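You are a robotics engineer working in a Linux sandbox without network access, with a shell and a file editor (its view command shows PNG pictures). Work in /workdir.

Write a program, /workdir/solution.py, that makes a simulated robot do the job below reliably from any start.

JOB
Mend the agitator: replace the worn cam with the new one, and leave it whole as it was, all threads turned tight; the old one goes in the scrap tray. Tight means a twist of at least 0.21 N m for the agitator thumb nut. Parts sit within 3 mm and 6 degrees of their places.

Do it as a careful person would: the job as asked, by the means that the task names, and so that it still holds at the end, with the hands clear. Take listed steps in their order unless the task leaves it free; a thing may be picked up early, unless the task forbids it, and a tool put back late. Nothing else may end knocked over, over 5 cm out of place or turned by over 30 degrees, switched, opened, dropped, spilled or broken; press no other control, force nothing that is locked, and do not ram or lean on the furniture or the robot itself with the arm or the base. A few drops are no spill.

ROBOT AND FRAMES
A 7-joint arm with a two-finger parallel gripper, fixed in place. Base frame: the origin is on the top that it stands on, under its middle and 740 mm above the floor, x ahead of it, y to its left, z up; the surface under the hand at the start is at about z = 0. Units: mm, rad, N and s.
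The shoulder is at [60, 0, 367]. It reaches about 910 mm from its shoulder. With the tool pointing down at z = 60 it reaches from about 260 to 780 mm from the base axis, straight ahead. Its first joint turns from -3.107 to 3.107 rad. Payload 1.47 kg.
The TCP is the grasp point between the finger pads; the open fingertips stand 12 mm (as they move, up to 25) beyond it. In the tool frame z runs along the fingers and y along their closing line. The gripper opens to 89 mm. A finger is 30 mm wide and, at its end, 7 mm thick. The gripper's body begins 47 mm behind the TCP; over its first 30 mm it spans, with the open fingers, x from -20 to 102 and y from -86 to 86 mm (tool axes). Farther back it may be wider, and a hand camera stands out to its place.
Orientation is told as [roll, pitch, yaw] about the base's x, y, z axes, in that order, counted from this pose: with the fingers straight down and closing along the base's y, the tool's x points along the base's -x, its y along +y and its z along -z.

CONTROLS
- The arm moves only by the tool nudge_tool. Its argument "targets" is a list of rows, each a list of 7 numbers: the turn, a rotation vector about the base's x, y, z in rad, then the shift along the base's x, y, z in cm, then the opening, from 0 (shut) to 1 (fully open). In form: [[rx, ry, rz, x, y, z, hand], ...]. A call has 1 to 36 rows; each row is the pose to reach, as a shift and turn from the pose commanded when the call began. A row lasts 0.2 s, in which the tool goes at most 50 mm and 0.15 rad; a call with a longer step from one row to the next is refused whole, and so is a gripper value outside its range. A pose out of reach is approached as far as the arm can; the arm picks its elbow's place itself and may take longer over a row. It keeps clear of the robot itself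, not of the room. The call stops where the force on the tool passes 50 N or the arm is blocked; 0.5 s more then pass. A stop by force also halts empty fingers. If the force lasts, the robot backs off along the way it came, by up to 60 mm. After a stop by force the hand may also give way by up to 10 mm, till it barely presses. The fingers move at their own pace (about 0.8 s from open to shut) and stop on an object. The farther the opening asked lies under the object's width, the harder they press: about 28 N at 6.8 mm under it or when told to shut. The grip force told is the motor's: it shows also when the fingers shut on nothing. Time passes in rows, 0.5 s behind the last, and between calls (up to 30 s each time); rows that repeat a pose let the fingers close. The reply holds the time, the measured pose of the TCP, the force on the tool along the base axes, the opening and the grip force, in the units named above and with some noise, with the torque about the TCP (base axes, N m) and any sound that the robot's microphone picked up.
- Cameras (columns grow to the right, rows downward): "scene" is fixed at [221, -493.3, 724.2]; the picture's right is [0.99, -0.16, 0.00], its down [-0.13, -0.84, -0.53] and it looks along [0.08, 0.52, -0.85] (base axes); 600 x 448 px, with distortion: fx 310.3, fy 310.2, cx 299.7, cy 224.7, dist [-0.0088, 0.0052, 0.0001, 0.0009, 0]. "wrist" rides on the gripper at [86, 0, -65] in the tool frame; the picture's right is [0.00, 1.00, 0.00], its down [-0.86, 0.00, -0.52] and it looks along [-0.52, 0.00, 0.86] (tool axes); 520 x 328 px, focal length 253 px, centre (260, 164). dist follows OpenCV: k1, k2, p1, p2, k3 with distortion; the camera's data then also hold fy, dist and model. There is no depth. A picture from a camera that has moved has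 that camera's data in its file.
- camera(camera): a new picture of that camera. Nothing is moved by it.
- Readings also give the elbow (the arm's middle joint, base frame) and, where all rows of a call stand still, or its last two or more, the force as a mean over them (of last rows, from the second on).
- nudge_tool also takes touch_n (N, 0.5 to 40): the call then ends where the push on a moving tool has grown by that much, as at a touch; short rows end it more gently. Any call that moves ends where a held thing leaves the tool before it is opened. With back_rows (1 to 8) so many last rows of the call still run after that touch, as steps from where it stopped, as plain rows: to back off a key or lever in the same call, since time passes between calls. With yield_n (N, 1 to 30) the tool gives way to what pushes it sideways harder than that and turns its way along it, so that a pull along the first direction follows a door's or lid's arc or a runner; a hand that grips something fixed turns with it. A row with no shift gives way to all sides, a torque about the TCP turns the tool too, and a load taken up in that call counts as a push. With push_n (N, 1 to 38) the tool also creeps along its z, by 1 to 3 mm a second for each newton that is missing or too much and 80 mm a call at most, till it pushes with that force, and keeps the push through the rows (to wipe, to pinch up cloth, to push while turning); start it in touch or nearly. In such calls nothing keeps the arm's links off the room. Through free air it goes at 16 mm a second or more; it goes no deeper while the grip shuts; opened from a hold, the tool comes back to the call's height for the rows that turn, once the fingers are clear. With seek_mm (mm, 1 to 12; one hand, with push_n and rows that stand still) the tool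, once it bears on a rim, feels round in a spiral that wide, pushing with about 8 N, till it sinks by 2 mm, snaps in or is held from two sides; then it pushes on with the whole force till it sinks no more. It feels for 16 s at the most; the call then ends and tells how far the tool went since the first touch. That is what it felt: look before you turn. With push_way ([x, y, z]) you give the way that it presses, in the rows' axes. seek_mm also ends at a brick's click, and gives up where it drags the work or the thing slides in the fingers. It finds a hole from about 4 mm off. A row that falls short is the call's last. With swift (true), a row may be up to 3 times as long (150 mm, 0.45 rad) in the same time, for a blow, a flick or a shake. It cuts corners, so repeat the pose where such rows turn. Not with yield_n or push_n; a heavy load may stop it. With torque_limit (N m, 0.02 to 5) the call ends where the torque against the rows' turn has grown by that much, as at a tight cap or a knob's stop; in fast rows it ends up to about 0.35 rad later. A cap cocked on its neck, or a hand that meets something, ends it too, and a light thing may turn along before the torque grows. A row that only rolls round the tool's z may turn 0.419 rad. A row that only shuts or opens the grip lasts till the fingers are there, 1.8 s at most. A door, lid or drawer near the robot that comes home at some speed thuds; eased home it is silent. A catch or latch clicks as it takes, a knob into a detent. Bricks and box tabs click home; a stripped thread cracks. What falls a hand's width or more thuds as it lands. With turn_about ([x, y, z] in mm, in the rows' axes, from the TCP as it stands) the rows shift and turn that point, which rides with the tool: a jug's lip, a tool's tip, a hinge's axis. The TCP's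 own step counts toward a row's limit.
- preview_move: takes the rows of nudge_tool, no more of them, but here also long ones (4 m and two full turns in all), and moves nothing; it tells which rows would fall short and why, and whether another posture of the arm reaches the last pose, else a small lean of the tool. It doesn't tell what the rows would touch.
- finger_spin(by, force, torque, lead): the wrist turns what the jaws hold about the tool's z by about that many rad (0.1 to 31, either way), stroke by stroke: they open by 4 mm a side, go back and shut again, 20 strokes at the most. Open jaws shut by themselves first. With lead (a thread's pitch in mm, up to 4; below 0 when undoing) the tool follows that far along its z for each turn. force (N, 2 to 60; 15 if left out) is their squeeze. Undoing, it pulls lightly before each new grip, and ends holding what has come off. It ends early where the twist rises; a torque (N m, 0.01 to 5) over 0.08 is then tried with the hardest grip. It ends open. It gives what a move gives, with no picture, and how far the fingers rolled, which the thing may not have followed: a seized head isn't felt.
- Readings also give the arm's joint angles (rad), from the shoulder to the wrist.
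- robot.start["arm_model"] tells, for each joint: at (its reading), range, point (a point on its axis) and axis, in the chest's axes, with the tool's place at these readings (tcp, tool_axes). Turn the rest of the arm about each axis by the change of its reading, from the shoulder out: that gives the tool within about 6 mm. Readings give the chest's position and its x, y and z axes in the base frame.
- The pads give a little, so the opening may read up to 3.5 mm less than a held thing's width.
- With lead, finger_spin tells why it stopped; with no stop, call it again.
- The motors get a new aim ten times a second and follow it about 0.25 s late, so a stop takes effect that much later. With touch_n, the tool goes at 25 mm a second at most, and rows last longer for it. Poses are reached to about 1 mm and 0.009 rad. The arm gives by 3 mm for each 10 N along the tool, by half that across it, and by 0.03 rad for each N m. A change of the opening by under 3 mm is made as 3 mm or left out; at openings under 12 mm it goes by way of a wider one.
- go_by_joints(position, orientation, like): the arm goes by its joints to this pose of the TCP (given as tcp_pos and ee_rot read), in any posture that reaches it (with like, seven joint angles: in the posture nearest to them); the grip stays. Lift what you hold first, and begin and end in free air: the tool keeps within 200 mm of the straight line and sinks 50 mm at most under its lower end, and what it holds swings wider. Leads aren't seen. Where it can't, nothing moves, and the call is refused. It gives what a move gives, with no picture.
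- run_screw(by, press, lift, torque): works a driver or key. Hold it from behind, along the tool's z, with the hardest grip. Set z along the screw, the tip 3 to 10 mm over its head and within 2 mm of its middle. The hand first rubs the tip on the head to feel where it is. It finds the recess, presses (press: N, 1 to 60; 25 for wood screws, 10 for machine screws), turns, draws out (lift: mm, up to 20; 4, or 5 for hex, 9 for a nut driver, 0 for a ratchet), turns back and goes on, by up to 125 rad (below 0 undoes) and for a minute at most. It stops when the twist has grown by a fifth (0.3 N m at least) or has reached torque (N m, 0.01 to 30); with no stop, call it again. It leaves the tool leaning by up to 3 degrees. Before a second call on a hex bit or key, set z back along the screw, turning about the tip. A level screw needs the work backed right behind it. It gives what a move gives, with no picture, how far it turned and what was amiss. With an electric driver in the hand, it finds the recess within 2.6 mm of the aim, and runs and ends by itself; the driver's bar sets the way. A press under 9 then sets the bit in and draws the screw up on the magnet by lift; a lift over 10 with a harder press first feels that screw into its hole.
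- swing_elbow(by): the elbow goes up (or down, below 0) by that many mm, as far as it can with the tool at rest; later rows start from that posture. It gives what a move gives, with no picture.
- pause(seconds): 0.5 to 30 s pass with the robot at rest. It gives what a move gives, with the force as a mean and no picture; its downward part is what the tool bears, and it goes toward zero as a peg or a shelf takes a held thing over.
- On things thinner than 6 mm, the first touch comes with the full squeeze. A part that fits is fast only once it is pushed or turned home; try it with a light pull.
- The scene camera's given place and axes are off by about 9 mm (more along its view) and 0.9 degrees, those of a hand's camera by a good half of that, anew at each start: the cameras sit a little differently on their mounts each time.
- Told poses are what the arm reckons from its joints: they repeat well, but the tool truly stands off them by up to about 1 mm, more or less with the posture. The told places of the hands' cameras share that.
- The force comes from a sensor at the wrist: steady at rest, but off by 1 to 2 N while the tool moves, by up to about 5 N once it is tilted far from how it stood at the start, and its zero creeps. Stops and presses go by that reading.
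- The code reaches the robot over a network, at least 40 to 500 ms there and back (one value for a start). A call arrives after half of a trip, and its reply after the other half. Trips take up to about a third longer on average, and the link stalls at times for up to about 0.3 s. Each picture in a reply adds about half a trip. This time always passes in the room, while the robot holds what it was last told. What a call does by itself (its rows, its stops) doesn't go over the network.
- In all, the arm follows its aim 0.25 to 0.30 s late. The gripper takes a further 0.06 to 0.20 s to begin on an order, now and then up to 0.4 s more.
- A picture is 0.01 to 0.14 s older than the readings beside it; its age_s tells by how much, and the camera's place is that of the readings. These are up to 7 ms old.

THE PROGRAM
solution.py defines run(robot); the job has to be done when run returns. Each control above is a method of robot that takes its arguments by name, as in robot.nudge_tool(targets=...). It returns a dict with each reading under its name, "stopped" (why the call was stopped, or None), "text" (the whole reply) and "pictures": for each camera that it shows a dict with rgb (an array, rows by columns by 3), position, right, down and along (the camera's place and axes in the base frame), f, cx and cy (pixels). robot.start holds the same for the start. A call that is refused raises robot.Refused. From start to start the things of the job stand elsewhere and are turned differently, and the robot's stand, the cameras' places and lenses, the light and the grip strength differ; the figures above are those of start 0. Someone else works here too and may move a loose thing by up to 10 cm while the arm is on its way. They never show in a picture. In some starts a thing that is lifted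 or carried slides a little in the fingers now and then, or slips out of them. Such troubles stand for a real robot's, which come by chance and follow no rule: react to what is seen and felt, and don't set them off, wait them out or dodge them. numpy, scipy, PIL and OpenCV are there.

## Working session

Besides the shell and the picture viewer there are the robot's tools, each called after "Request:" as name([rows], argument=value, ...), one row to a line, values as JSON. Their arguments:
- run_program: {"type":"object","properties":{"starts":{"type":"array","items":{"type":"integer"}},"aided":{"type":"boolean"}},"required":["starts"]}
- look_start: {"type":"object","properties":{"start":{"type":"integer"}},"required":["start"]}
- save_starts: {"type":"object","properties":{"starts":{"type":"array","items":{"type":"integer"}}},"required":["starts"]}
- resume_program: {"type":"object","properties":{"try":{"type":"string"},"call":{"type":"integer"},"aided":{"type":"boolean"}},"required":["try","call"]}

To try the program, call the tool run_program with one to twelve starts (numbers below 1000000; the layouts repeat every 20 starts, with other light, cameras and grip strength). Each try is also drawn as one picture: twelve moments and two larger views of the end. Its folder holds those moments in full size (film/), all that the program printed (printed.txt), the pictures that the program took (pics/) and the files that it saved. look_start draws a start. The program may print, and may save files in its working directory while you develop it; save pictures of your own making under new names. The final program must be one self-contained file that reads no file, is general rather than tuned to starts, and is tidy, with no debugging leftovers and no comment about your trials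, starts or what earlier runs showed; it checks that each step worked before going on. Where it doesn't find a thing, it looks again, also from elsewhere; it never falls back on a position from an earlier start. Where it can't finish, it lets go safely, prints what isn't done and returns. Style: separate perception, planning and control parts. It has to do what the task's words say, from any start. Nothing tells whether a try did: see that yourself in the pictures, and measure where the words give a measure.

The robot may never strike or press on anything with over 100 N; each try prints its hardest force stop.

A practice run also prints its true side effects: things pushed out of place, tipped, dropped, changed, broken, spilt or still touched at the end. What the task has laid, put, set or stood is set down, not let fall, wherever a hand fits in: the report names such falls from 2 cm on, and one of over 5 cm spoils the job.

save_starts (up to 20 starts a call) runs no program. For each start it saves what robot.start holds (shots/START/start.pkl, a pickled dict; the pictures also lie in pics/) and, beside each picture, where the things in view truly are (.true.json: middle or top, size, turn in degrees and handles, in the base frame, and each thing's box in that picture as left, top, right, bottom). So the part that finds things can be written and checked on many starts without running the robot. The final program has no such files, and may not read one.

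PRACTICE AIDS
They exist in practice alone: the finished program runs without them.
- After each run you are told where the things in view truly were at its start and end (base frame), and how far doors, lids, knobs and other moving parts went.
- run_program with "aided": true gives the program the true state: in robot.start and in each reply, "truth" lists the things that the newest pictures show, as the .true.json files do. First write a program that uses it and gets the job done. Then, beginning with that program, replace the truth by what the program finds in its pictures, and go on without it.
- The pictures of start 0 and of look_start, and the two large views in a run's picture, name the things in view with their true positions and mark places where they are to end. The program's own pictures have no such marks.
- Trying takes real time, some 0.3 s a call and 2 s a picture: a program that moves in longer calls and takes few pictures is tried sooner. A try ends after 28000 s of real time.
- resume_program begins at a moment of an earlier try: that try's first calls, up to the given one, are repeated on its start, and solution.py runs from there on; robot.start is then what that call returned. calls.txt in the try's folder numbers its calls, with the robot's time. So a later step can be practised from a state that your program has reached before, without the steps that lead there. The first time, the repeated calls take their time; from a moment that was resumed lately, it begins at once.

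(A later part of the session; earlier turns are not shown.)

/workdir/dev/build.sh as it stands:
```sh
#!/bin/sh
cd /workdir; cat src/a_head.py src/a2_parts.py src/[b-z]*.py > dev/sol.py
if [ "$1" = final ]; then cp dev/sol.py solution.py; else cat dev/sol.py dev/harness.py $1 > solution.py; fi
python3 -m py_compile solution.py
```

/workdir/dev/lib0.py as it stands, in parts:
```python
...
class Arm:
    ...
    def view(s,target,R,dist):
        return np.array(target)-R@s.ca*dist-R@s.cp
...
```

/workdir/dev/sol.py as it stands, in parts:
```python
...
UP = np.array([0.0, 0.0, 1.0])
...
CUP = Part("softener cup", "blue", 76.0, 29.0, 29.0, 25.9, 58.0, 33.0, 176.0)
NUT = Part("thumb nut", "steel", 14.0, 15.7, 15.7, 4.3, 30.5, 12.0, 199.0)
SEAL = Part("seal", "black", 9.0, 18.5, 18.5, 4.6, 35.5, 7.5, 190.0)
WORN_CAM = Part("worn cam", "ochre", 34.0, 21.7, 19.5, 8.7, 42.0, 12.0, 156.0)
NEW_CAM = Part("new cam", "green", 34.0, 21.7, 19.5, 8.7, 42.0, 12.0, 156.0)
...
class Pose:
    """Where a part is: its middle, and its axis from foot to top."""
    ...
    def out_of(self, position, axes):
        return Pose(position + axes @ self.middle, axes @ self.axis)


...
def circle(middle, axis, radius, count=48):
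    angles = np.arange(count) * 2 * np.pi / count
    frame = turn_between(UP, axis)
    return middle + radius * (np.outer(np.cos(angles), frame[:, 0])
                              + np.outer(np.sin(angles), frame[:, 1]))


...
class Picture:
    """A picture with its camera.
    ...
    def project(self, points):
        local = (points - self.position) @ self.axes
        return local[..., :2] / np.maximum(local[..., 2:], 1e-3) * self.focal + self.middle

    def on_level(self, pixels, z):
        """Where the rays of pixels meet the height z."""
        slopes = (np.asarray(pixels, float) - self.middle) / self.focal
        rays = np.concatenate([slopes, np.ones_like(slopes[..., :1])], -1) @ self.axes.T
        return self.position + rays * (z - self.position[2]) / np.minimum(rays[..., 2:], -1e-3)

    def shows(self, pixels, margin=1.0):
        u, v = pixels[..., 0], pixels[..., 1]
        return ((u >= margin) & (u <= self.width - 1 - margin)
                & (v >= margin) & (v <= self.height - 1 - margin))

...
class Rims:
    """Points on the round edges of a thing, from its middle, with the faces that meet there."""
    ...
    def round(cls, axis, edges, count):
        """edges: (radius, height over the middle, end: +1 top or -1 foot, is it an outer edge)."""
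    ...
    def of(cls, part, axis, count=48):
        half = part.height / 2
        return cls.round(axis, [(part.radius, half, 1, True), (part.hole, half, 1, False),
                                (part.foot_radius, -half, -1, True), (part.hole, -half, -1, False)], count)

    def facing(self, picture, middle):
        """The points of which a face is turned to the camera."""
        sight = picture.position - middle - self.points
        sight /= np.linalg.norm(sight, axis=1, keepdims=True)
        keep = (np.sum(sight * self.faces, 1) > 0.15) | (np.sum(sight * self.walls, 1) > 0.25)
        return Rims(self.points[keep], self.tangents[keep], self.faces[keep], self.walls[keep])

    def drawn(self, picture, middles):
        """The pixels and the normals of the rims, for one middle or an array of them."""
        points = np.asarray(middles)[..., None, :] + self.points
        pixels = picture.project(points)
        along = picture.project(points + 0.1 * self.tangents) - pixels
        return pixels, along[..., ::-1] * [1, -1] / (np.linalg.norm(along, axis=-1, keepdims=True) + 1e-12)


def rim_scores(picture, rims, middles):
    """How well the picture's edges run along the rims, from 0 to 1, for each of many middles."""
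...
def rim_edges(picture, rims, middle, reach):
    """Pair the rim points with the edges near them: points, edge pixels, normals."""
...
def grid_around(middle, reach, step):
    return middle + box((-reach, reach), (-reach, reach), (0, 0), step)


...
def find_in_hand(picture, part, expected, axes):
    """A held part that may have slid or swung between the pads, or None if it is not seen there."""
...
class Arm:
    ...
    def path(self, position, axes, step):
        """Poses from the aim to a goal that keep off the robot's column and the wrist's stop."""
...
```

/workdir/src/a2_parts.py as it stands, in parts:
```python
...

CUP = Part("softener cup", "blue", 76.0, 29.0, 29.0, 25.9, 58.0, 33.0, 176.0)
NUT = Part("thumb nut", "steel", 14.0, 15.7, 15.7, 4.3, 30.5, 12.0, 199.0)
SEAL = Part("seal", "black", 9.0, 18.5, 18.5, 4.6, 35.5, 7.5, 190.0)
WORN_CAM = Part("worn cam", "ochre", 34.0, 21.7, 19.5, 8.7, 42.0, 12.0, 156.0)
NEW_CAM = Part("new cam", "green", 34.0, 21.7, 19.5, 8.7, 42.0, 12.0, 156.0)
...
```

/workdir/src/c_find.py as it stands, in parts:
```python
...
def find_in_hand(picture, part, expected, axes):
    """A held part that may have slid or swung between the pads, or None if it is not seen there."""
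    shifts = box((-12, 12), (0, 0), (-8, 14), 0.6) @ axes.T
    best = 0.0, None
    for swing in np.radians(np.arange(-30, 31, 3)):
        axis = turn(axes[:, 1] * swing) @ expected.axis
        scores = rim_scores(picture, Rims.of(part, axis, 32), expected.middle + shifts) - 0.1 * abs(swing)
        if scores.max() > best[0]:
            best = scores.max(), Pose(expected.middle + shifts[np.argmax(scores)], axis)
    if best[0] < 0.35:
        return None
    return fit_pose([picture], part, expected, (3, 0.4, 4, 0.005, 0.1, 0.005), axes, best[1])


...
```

```bash
cd /workdir && tail -n 22 runs/014_start6/log.txt | cut -c1-250; echo; tail -n 14 runs/014_start5/log.txt | cut -c1-250
```

```text
#113 t243.1 unscrew_nut>regrip_nut>settle>move p[409.4, 40.9, 230.2] y2.225 F[-0.4, 0.6, 0.7] Mz0.01 w42.8/0.0 q3 0.045 q7 1.021 
#114 t245.7 unscrew_nut>regrip_nut>settle>move p[408.7, 41.1, 230.7] y1.131 F[0.0, 0.3, 0.7] Mz0.01 w42.8/0.1 q3 0.143 q7 2.089 
#115 t247.3 unscrew_nut>regrip_nut>jaws>shift p[408.9, 41.1, 230.5] y1.133 F[-0.1, 0.1, 0.7] Mz0.01 w30.4/23.9 q3 0.141 q7 2.087 
#116 t253.5 unscrew_nut>screw p[409.0, 41.2, 231.2] y-1.379 F[-2.3, 2.7, 1.4] Mz-0.02 w30.4/24.7 q3 -0.309 q7 -1.559 
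#117 t254.9 unscrew_nut>holds_fast>shift p[409.0, 41.1, 231.1] y-1.379 F[1.6, 3.1, -5.9] Mz-0.01 w30.4/24.7 q3 -0.309 q7 -1.56 
#118 t255.9 unscrew_nut>holds_fast>shift p[409.0, 41.1, 231.0] y-1.379 F[-2.3, 2.7, 1.2] Mz0.02 w30.4/24.5 q3 -0.309 q7 -1.56 
   = holds_fast  True   0.0s
#119 t257.4 unscrew_nut>regrip_nut>jaws>shift p[409.8, 40.6, 231.3] y-1.379 F[0.2, 0.3, 0.6] Mz0.02 w42.8/0.0 q3 -0.311 q7 -1.564 
#120 t262.7 unscrew_nut>regrip_nut>settle>move p[408.7, 40.6, 230.3] y2.222 F[-0.1, 0.4, 0.4] Mz0.01 w42.8/0.0 q3 0.049 q7 1.023 
#121 t265.3 unscrew_nut>regrip_nut>settle>move p[408.9, 40.9, 231.1] y1.126 F[-0.4, 0.5, 0.5] Mz0.01 w42.8/0.0 q3 0.141 q7 2.087 
#122 t266.9 unscrew_nut>regrip_nut>jaws>shift p[408.8, 41.0, 231.0] y1.127 F[-1.0, 1.1, 1.2] Mz0.01 w30.4/19.8 q3 0.141 q7 2.086 
#123 t273.2 unscrew_nut>screw p[408.8, 41.4, 231.1] y-1.382 F[-0.3, 0.7, 0.9] Mz0.01 w30.4/20.0 q3 -0.302 q7 -1.555 
#124 t274.6 unscrew_nut>holds_fast>shift p[409.1, 41.4, 234.2] y-1.384 F[-0.1, 0.3, -0.3] Mz0.0 w30.4/19.8 q3 -0.298 q7 -1.552 
   = holds_fast  False   0.0s
#125 PIC 10 unscrew_nut>note_grip>look
   = find_standing thumb nut [409.59  39.69 215.3 ] ax[-0.  0.  1.] | TRUE [409.0, 41.0, 216.0] y101.0 t0 err [ 0.59 -1.31 -0.7 ] 0.0s
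   = fit_pose thumb nut [409.45  39.85 215.22] ax[ 0. -0.  1.] | TRUE [409.0, 41.0, 216.0] y101.0 t0 err [ 0.45 -1.15 -0.78] 0.0s
#126 t276.5 unscrew_nut>rise>move p[409.3, 40.9, 254.6] y-1.386 F[-0.1, 0.4, -0.1] Mz0.0 w30.4/19.5 q3 -0.332 q7 -1.531 
   = plan_put thumb nut ([588.98 -84.02   0.  ], [590.64 -84.22  25.97], yaw2.98 lean-0.01) | TRUE [409.0, 41.0, 216.0] y101.0 t0  0.0s
#127 t277.7 unscrew_nut>park>set_down>travel>move p[409.7, 41.3, 264.0] y-1.384 F[0.0, 0.4, 0.1] Mz0.01 w30.4/19.3 q3 -0.326 q7 -1.529 
#128 t280.5 unscrew_nut>park>set_down>travel>move p[513.0, -30.7, 263.4] y-2.478 F[-0.2, 0.3, 0.3] Mz0.01 w20.0/0.0 q3 -0.37 q7 -0.742 STOP in row 10: the held thing left the tool; the commanded pose is now  heard: thud
!!! TROUBLE Dropped a part slipped out of the fingers unscrew_nut>park>set_down>travel>move>take_reply

#362 t738.6 snap_cup>fetch>pick_up>lower p[460.3, 103.2, 64.0] y-2.895 F[-0.4, 0.6, 0.3] Mz-0.02 w84.1/0.0 q3 0.126 q7 0.117 
#363 t740.8 snap_cup>fetch>pick_up>close_on>jaws>shift p[460.4, 103.2, 64.3] y-2.895 F[-0.6, 0.7, 0.6] Mz-0.02 w57.2/24.1 q3 0.126 q7 0.117 
#364 PIC 37 snap_cup>fetch>pick_up>close_on>note_grip>look
   = find_standing softener cup None | TRUE [460.0, 103.0, 38.0] y-25.0 t0  0.0s
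   = fit_pose softener cup [460.19 103.5   38.15] ax[ 0. -0.  1.] | TRUE [460.0, 103.0, 38.0] y-25.0 t0 err [0.19 0.5  0.15] 0.0s
#365 t743.6 snap_cup>hold_over_shaft>travel>move p[460.3, 103.0, 311.5] y-2.895 F[0.0, 0.6, -0.3] Mz-0.02 w57.2/24.7 q3 0.197 q7 -0.03 
#366 t745.7 snap_cup>hold_over_shaft>travel>move p[460.6, 317.7, 310.2] y-2.471 F[-0.1, 0.7, -0.3] Mz-0.01 w57.2/24.7 q3 0.419 q7 0.049 
#367 t746.8 snap_cup>hold_over_shaft>travel>move p[460.1, 318.3, 300.7] y-2.462 F[-0.3, 0.4, 0.1] Mz-0.01 w57.2/24.6 q3 0.419 q7 0.045 
#368 PIC 38 snap_cup>hold_over_shaft>check_grip>look
   = fit_pose softener cup [464.26 322.18 260.63] ax[-0.28 -0.23  0.93] | TRUE [460.0, 318.0, 274.0] y0.0 t0 err [  4.26   4.18 -13.37] 0.0s
   = find_in_hand softener cup [464.26 322.18 260.63] ax[-0.28 -0.23  0.93] | TRUE [460.0, 318.0, 274.0] y0.0 t0 err [  4.26   4.18 -13.37] 0.3s
#369 t749.0 snap_cup>hold_over_shaft>settle>move p[467.7, 323.7, 293.6] y-2.466 F[0.6, 0.7, 0.1] Mz-0.01 w57.2/24.2 q3 0.394 q7 0.113 
#370 t751.6 snap_cup>lower p[467.6, 323.3, 283.5] y-2.468 F[-0.1, 0.8, 0.3] Mz0.02 w57.2/24.5 q3 0.393 q7 0.115 STOP in row 9: the force on the tool changed by as much as was asked; th
!!! TROUBLE Trouble the softener cup does not go down snap_cup
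```

View /workdir/runs/014_start5/film.png

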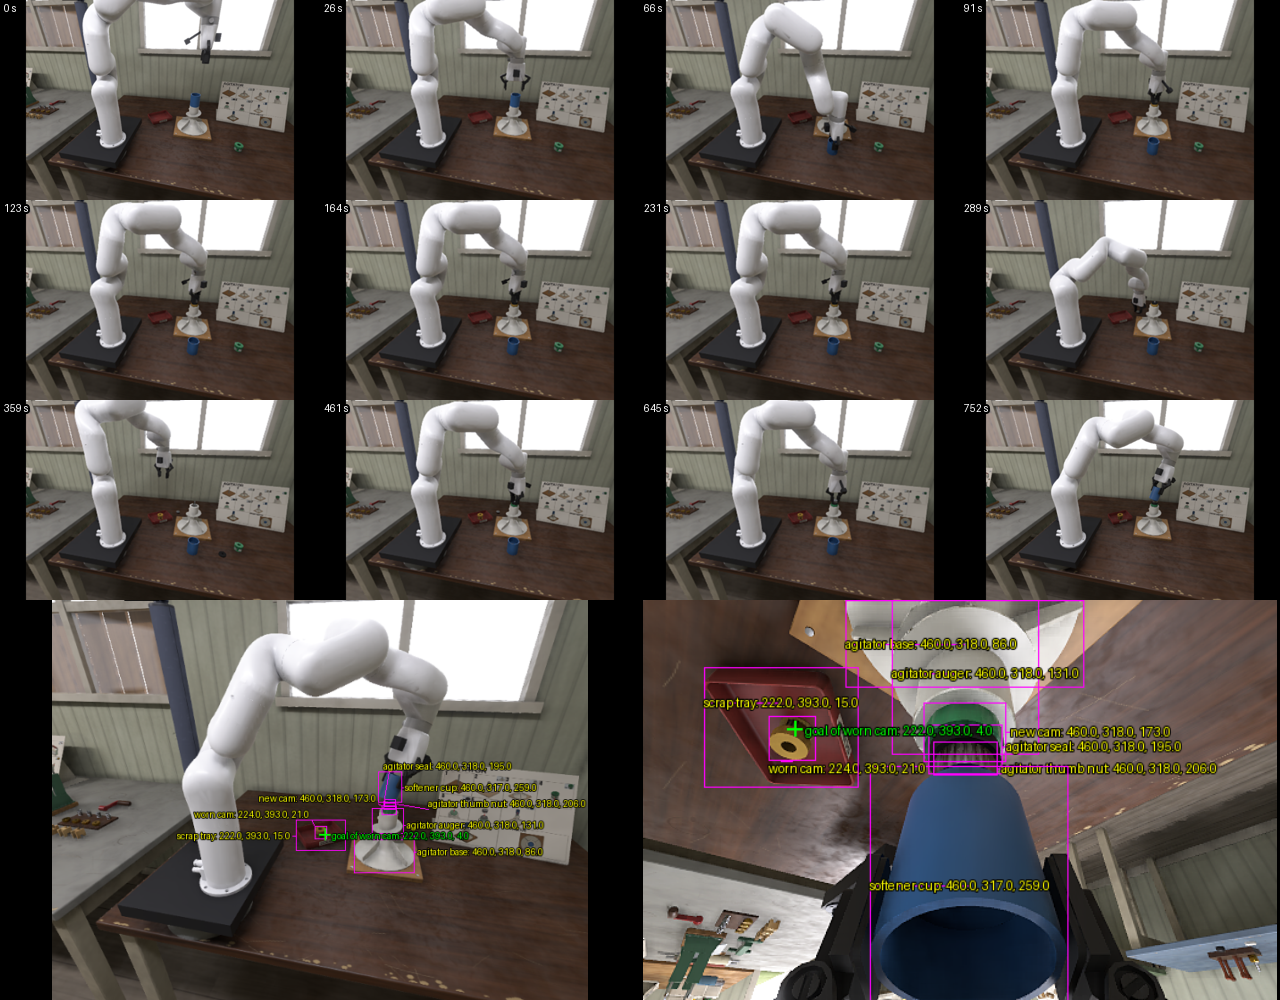

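View /workdir/runs/014_start6/film.png

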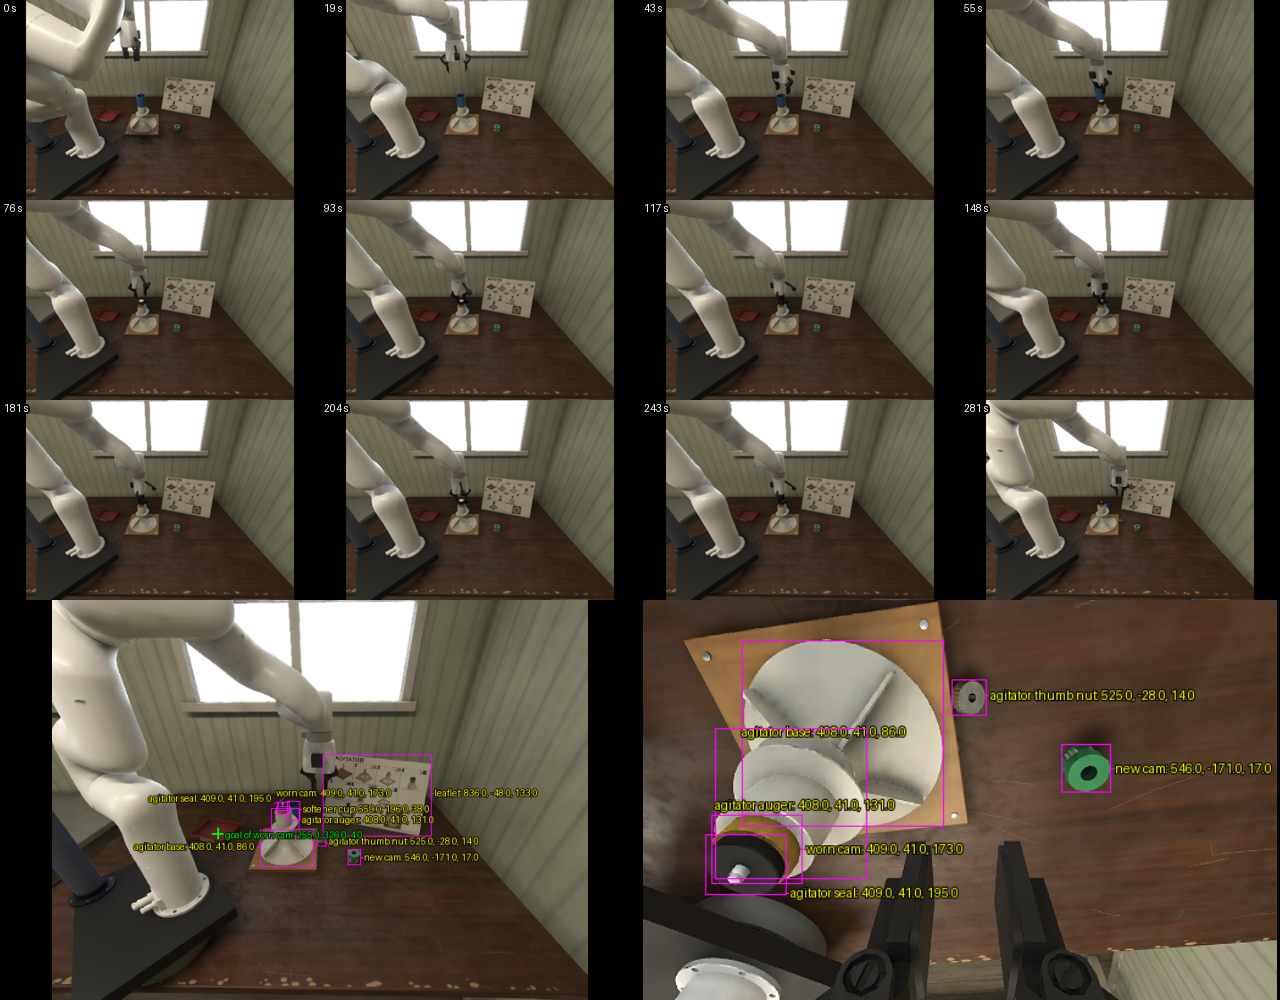

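```bash
cd /workdir && cat > dev/view.py <<'EOF'
# usage: view.py run out cols scale idx...   (draws the held part's rims as believed, and true poses)
import sys,pickle,cv2,numpy as np
sys.path.insert(0,'/workdir/dev')
from sol import *
def load(run):
    S=pickle.load(open(f'/workdir/runs/{run}/shots.pkl','rb'))
    for s in S: s['pic']['rgb']=cv2.imdecode(s['pic']['rgb'],1)
    return S
if __name__=='__main__':
    S=load(sys.argv[1]); cols=int(sys.argv[3]); sc=float(sys.argv[4]); ims=[]
    for i in sys.argv[5:]:
        s=S[int(i)]; im=cv2.resize(s['pic']['rgb'],(int(520*sc),int(328*sc)),interpolation=cv2.INTER_CUBIC)
        cv2.putText(im,i+' '+s['where'][-45:],(3,12),0,0.4,(255,255,0),1); ims.append(im)
    while len(ims)%cols: ims.append(ims[0]*0)
    cv2.imwrite(sys.argv[2],np.vstack([np.hstack(ims[k:k+cols]) for k in range(0,len(ims),cols)])[...,::-1])
EOF
grep PIC runs/014_start5/log.txt | cut -c1-90 | tail -n 31; python3 dev/view.py 014_start5 /tmp/v.png 3 1 8 9 10 11 12 13 15 16 21 22 27 28 32 33 38
```

```text
#32 PIC 8 remove>lift_off>close_on>note_grip>look
#37 PIC 9 remove>park>set_down>check_grip>look
#119 PIC 10 unscrew_nut>note_grip>look
#124 PIC 11 unscrew_nut>park>set_down>check_grip>look
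#137 PIC 12 remove>lift_off>close_on>note_grip>look
#142 PIC 13 remove>park>set_down>check_grip>look
#150 PIC 14 scrap_worn_cam>find_tray>look_at>look
#156 PIC 15 scrap_worn_cam>lift_off>close_on>note_grip>look
#158 PIC 16 scrap_worn_cam>check_grip>look
#162 PIC 17 scrap_worn_cam>set_down>check_grip>look
#170 PIC 18 scrap_worn_cam>find_tray>look_at>look
#173 PIC 19 slide_on>fetch>pick_up>look_at>look
#176 PIC 20 slide_on>fetch>pick_up>look
#181 PIC 21 slide_on>fetch>pick_up>close_on>note_grip>look
#183 PIC 22 slide_on>check_grip>look
#187 PIC 23 slide_on>hold_over_shaft>check_grip>look
#199 PIC 24 slide_on>look
#203 PIC 25 slide_on>fetch>pick_up>look_at>look
#206 PIC 26 slide_on>fetch>pick_up>look
#214 PIC 27 slide_on>fetch>pick_up>close_on>note_grip>look
#218 PIC 28 slide_on>hold_over_shaft>check_grip>look
#227 PIC 29 slide_on>look
#231 PIC 30 screw_nut>fetch>pick_up>look_at>look
#234 PIC 31 screw_nut>fetch>pick_up>look
#239 PIC 32 screw_nut>fetch>pick_up>close_on>note_grip>look
#243 PIC 33 screw_nut>hold_over_shaft>check_grip>look
#353 PIC 34 screw_nut>look
#357 PIC 35 snap_cup>fetch>pick_up>look_at>look
#360 PIC 36 snap_cup>fetch>pick_up>look
#364 PIC 37 snap_cup>fetch>pick_up>close_on>note_grip>look
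#368 PIC 38 snap_cup>hold_over_shaft>check_grip>look
```

View /tmp/v.png

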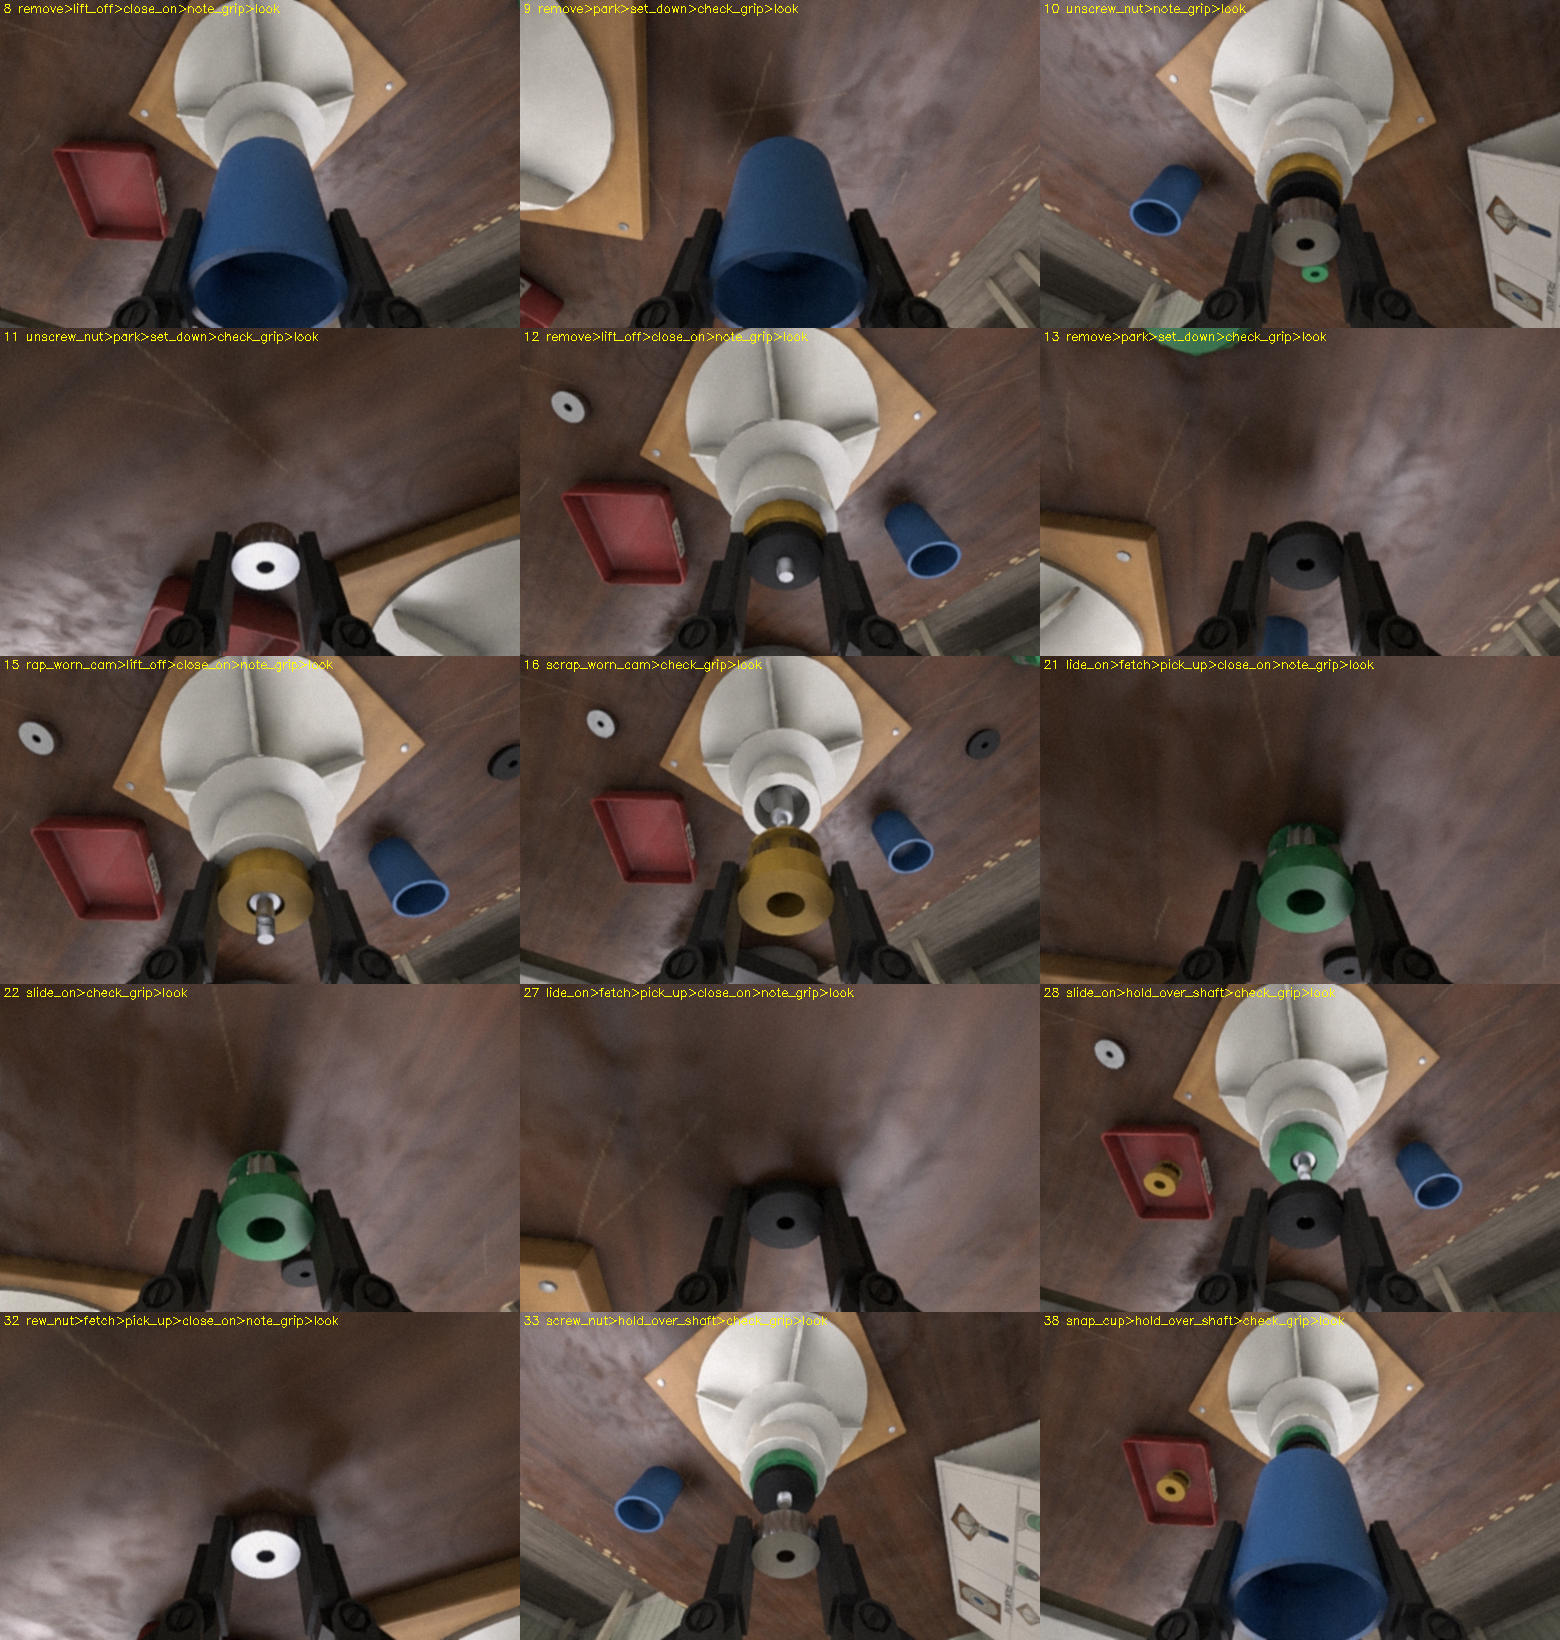

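```bash
cd /workdir && cat > dev/zoom.py <<'EOF'
# usage: zoom.py out cols scale run:idx[:part] ...  crops round the held (or true) part with believed rims
import sys
sys.path.insert(0,'/workdir/dev')
from view import *
P={p.name:p for p in (CUP,NUT,SEAL,WORN_CAM,NEW_CAM)}
TN={'softener cup':'softener cup','thumb nut':'agitator thumb nut','seal':'agitator seal','worn cam':'worn cam','new cam':'new cam'}
_c={}
def shot(run,i):
    if run not in _c: _c[run]=load(run)
    return _c[run][i]
def pic(s): return Picture(s['pic'],s['mount'],s['gains'])
def crop(p,part,pose,sc,half=55,gamma=0.6,draw=True,extra=()):
    c=p.project(pose.middle); 
    k=sc; M=np.array([[k,0,k*(half-c[0])],[0,k,k*(half-c[1])]])
    im=cv2.warpAffine((255*(p.shot['rgb']/255)**gamma).astype(np.uint8),M,(int(2*half*k),int(2*half*k)),flags=cv2.INTER_CUBIC)
    for po,col in ([(pose,(255,0,0))] if draw else [])+[(e,(0,255,255)) for e in extra]:
        r=Rims.of(part,po.axis).facing(p,po.middle)
        for u in r.drawn(p,po.middle)[0]: cv2.circle(im,tuple(np.round(M@[*u,1]).astype(int)),1,col,-1)
    return im
def mont(ims,cols,out):
    while len(ims)%cols: ims.append(ims[0]*0)
    cv2.imwrite(out,np.vstack([np.hstack(ims[k:k+cols]) for k in range(0,len(ims),cols)])[...,::-1])
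if __name__=='__main__':
    ims=[]
    for a in sys.argv[4:]:
        run,i=a.split(':'); s=shot(run,int(i)); part=P[s['held']]
        pose=Pose(*s['grip']).out_of(s['pos'],s['axes']); half=110 if part is CUP else 66 if 'cam' in part.name else 44
        ims.append(crop(pic(s),part,pose,float(sys.argv[3])*55/half,half))
    mont(ims,int(sys.argv[2]),sys.argv[1])
EOF
python3 dev/zoom.py /tmp/v.png 4 3.6 014_start5:9 014_start5:38 014_start5:11 014_start5:33 014_start5:13 014_start5:28 014_start5:16 014_start5:23; python3 -c "
import pickle;S=pickle.load(open('/workdir/runs/014_start5/shots.pkl','rb'))
for t in S[16]['truth']: print(t)"
```

```text
{'name': 'agitator base', 'centre': [460.0, 318.0, 86.0], 'size': [200.0, 190.0, 140.0], 'yaw': 0.0, 'tilt': 0, 'foot_top_z': [16.0, 156.0]}
{'name': 'agitator auger', 'centre': [459.0, 318.0, 131.0], 'size': [96.0, 96.0, 90.0], 'yaw': 0.0, 'tilt': 0, 'foot_top_z': [86.0, 176.0]}
{'name': 'new cam', 'centre': [711.0, 167.0, 17.0], 'size': [44.0, 42.0, 34.0], 'yaw': -67.0, 'tilt': 0, 'foot_top_z': [0.0, 34.0]}
{'name': 'agitator seal', 'centre': [618.0, 109.0, 5.0], 'size': [38.0, 36.0, 9.0], 'yaw': -25.0, 'tilt': 0, 'foot_top_z': [0.0, 9.0]}
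{'name': 'agitator thumb nut', 'centre': [351.0, 510.0, 7.0], 'size': [32.0, 30.0, 14.0], 'yaw': 60.0, 'tilt': 0, 'foot_top_z': [0.0, 14.0]}
{'name': 'softener cup', 'centre': [460.0, 103.0, 38.0], 'size': [58.0, 58.0, 76.0], 'yaw': -24.0, 'tilt': 0, 'foot_top_z': [0.0, 76.0]}
{'name': 'worn cam', 'centre': [461.0, 317.0, 245.0], 'size': [44.0, 42.0, 34.0], 'yaw': 0.0, 'tilt': 0, 'foot_top_z': [228.0, 262.0]}
{'name': 'scrap', 'top': [222.0, 393.0, 4.0], 'size': [154.0, 114.0], 'yaw': 35.0}
{'name': 'scrap tray', 'centre': [222.0, 393.0, 15.0], 'size': [160.0, 120.0, 30.0], 'yaw': 35.0, 'tilt': 0, 'foot_top_z': [0.0, 30.0]}
```

View /tmp/v.png

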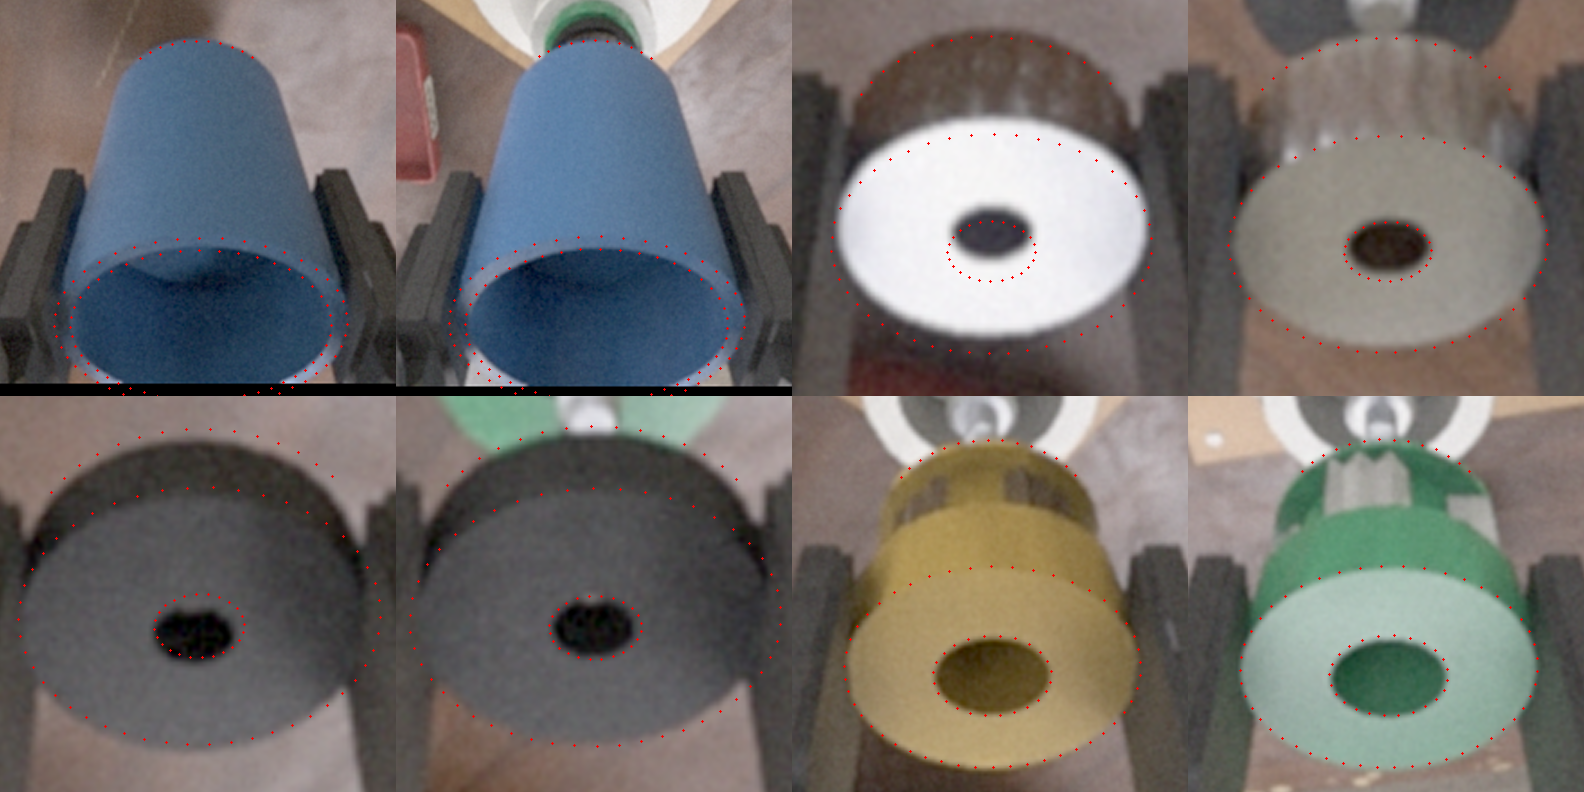

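```bash
cd /workdir && cat > dev/t_radii.py <<'EOF'
import sys,glob,os
sys.path.insert(0,'/workdir/dev')
from zoom import *
from collections import defaultdict
R=defaultdict(list)
for run in sys.argv[1:]:
  for i,s in enumerate(load(run)):
    p=pic(s)
    for n,part in P.items():
        t=next((t for t in s['truth'] if t['name']==TN[n]),None)
        if not t or t['tilt']>1: continue
        c=np.array(t['centre']); 
        if t['foot_top_z'][0]==0: c[2]=part.height/2
        elif s['held']!=n: continue
        if np.linalg.norm(c-p.position)>175 or not p.shows(p.project(c),30): continue
        g=grid_around(c,2.0,0.2); c=g[np.argmax(rim_scores(p,Rims.of(part,UP),g))]
        out=[]
        for nm,r,h,end,outer in (('top',part.radius,1,1,True),('hole',part.hole,1,1,False),('foot',part.foot_radius,-1,-1,True)):
            rims=Rims.round(UP,[(r,h*part.height/2,end,outer)],96)
            pts,e,nr=rim_edges(p,rims,c,2.0)
            if len(e)<12: out.append(np.nan); continue
            w=p.on_level(e,c[2]+h*part.height/2)[:,:2]
            if nm=='foot': rr=np.median(np.linalg.norm(w-cc,axis=1))
            else:
                f=least_squares(lambda x:np.linalg.norm(w-x[:2],axis=1)-x[2],[*c[:2],r],loss='cauchy',f_scale=0.15).x; rr=f[2]; cc=f[:2]
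            out.append(rr)
        R[n].append(out)
for n in R: print(n,len(R[n]),np.round(np.nanmedian(R[n],0),2),np.round(np.nanstd(R[n],0),2))
EOF
python3 dev/t_radii.py 014_start5 014_start6
```

```text
softener cup 5 [28.96 25.7  28.75] [0.12 0.06 0.21]
thumb nut 4 [15.44  3.93 15.36] [0.16 0.05 0.15]
seal 4 [18.15  4.09 18.3 ] [0.17 0.04 0.27]
worn cam 2 [21.42  8.37 19.23] [0.03 0.04 0.11]
new cam 4 [21.37  8.23 19.62] [0.11 0.06 0.32]
```

```bash
cd /workdir && python3 - <<'EOF'
import re
p='src/a2_parts.py'; s=open(p).read()
s=s.replace('76.0, 29.0, 29.0, 25.9,','76.0, 29.0, 29.0, 25.8,').replace('14.0, 15.7, 15.7, 4.3,','14.0, 15.45, 15.45, 3.95,').replace('9.0, 18.5, 18.5, 4.6,','9.0, 18.2, 18.3, 4.1,').replace('34.0, 21.7, 19.5, 8.7,','34.0, 21.4, 19.4, 8.25,')
open(p,'w').write(s)
EOF
dev/build.sh; cat > dev/t_hand.py <<'EOF'
import sys
sys.path.insert(0,'/workdir/dev')
from zoom import *
np.set_printoptions(precision=1,suppress=True)
for run in sys.argv[1:]:
  for i,s in enumerate(load(run)):
    if not s['held'] or 'check_grip' not in s['where']: continue
    part=P[s['held']]; p=pic(s); g=Pose(*s['grip']); e=g.out_of(s['pos'],s['axes'])
    t=next((t for t in s['truth'] or [] if t['name']==TN[part.name]),None)
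    r=find_in_hand(p,part,e,s['axes'])
    sc=lambda q: rim_scores(p,Rims.of(part,q.axis,32),q.middle[None])[0]
    tr=((np.array(t['centre'])-e.middle)@s['axes'],t['tilt']) if t else ''
    print(run,i,part.name[-4:],'true',*tr,'| seen',*(((r.middle-e.middle)@s['axes'],'%.1f'%np.degrees(r.tilt),'score %.2f -> %.2f'%(sc(e),sc(r))) if r else [None]))
EOF
python3 dev/t_hand.py 014_start5 014_start6
```

```text
014_start5 9  cup true [ 1.2  0.2 -0.3] 0 | seen [ 0.9  0.1 -0.1] 0.2 score 0.38 -> 0.49
014_start5 11  nut true [ 0.2 -0.4  3.1] 0 | seen [-1.2  0.1  3.3] 1.0 score 0.59 -> 0.97
014_start5 13 seal true [-0.1 -0.7 -1.1] 0 | seen [-1.6 -0.5  0.4] 1.1 score 0.62 -> 0.75
014_start5 16  cam true [ 0.8  0.5 -0.2] 0 | seen [-0.4 -0.1  0.1] 0.5 score 0.80 -> 0.81
014_start5 17  cam true [-0.   0.3  0.3] 0 | seen [-0.3  0.2  0.3] 0.3 score 0.88 -> 0.89
014_start5 22  cam true [ 1.7  0.5 -1.2] 0 | seen [ 1.4 -0.1 -0.7] 0.3 score 0.83 -> 0.87
014_start5 23  cam true [ 0.8 -0.3 -0.9] 0 | seen [ 0.  -0.1 -0.6] 0.5 score 0.87 -> 0.90
014_start5 28 seal true [-0.3 -0.   0.6] 0 | seen [-2.  -0.2  1.8] 0.9 score 0.60 -> 0.62
014_start5 33  nut true [ 1.1  0.4 -0.3] 0 | seen [0.2 0.1 0.5] 0.3 score 0.72 -> 0.76
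014_start5 38  cup true [-0.3  0.6  0.5] 0 | seen [ 5.7  0.1 13.8] 21.3 score 0.39 -> 0.23
014_start6 9  cup true [-0.6 -0.5  0.2] 0 | seen [-0.9 -0.6  0.3] 0.2 score 0.61 -> 0.67
```

```bash
cd /workdir && python3 - <<'EOF'
p='src/c_find.py'; s=open(p).read()
s=s.replace("expected.middle + shifts) - 0.1 * abs(swing)","expected.middle + shifts) - 0.3 * abs(swing) - 0.008 * np.linalg.norm(shifts, axis=1)").replace("if best[0] < 0.35:","if best[0] < 0.3:")
open(p,'w').write(s)
EOF
dev/build.sh; python3 dev/t_hand.py 014_start5 | tail -1
```

```text
014_start5 38  cup true [-0.3  0.6  0.5] 0 | seen [-0.4  0.5  0.8] 0.3 score 0.39 -> 0.49
```

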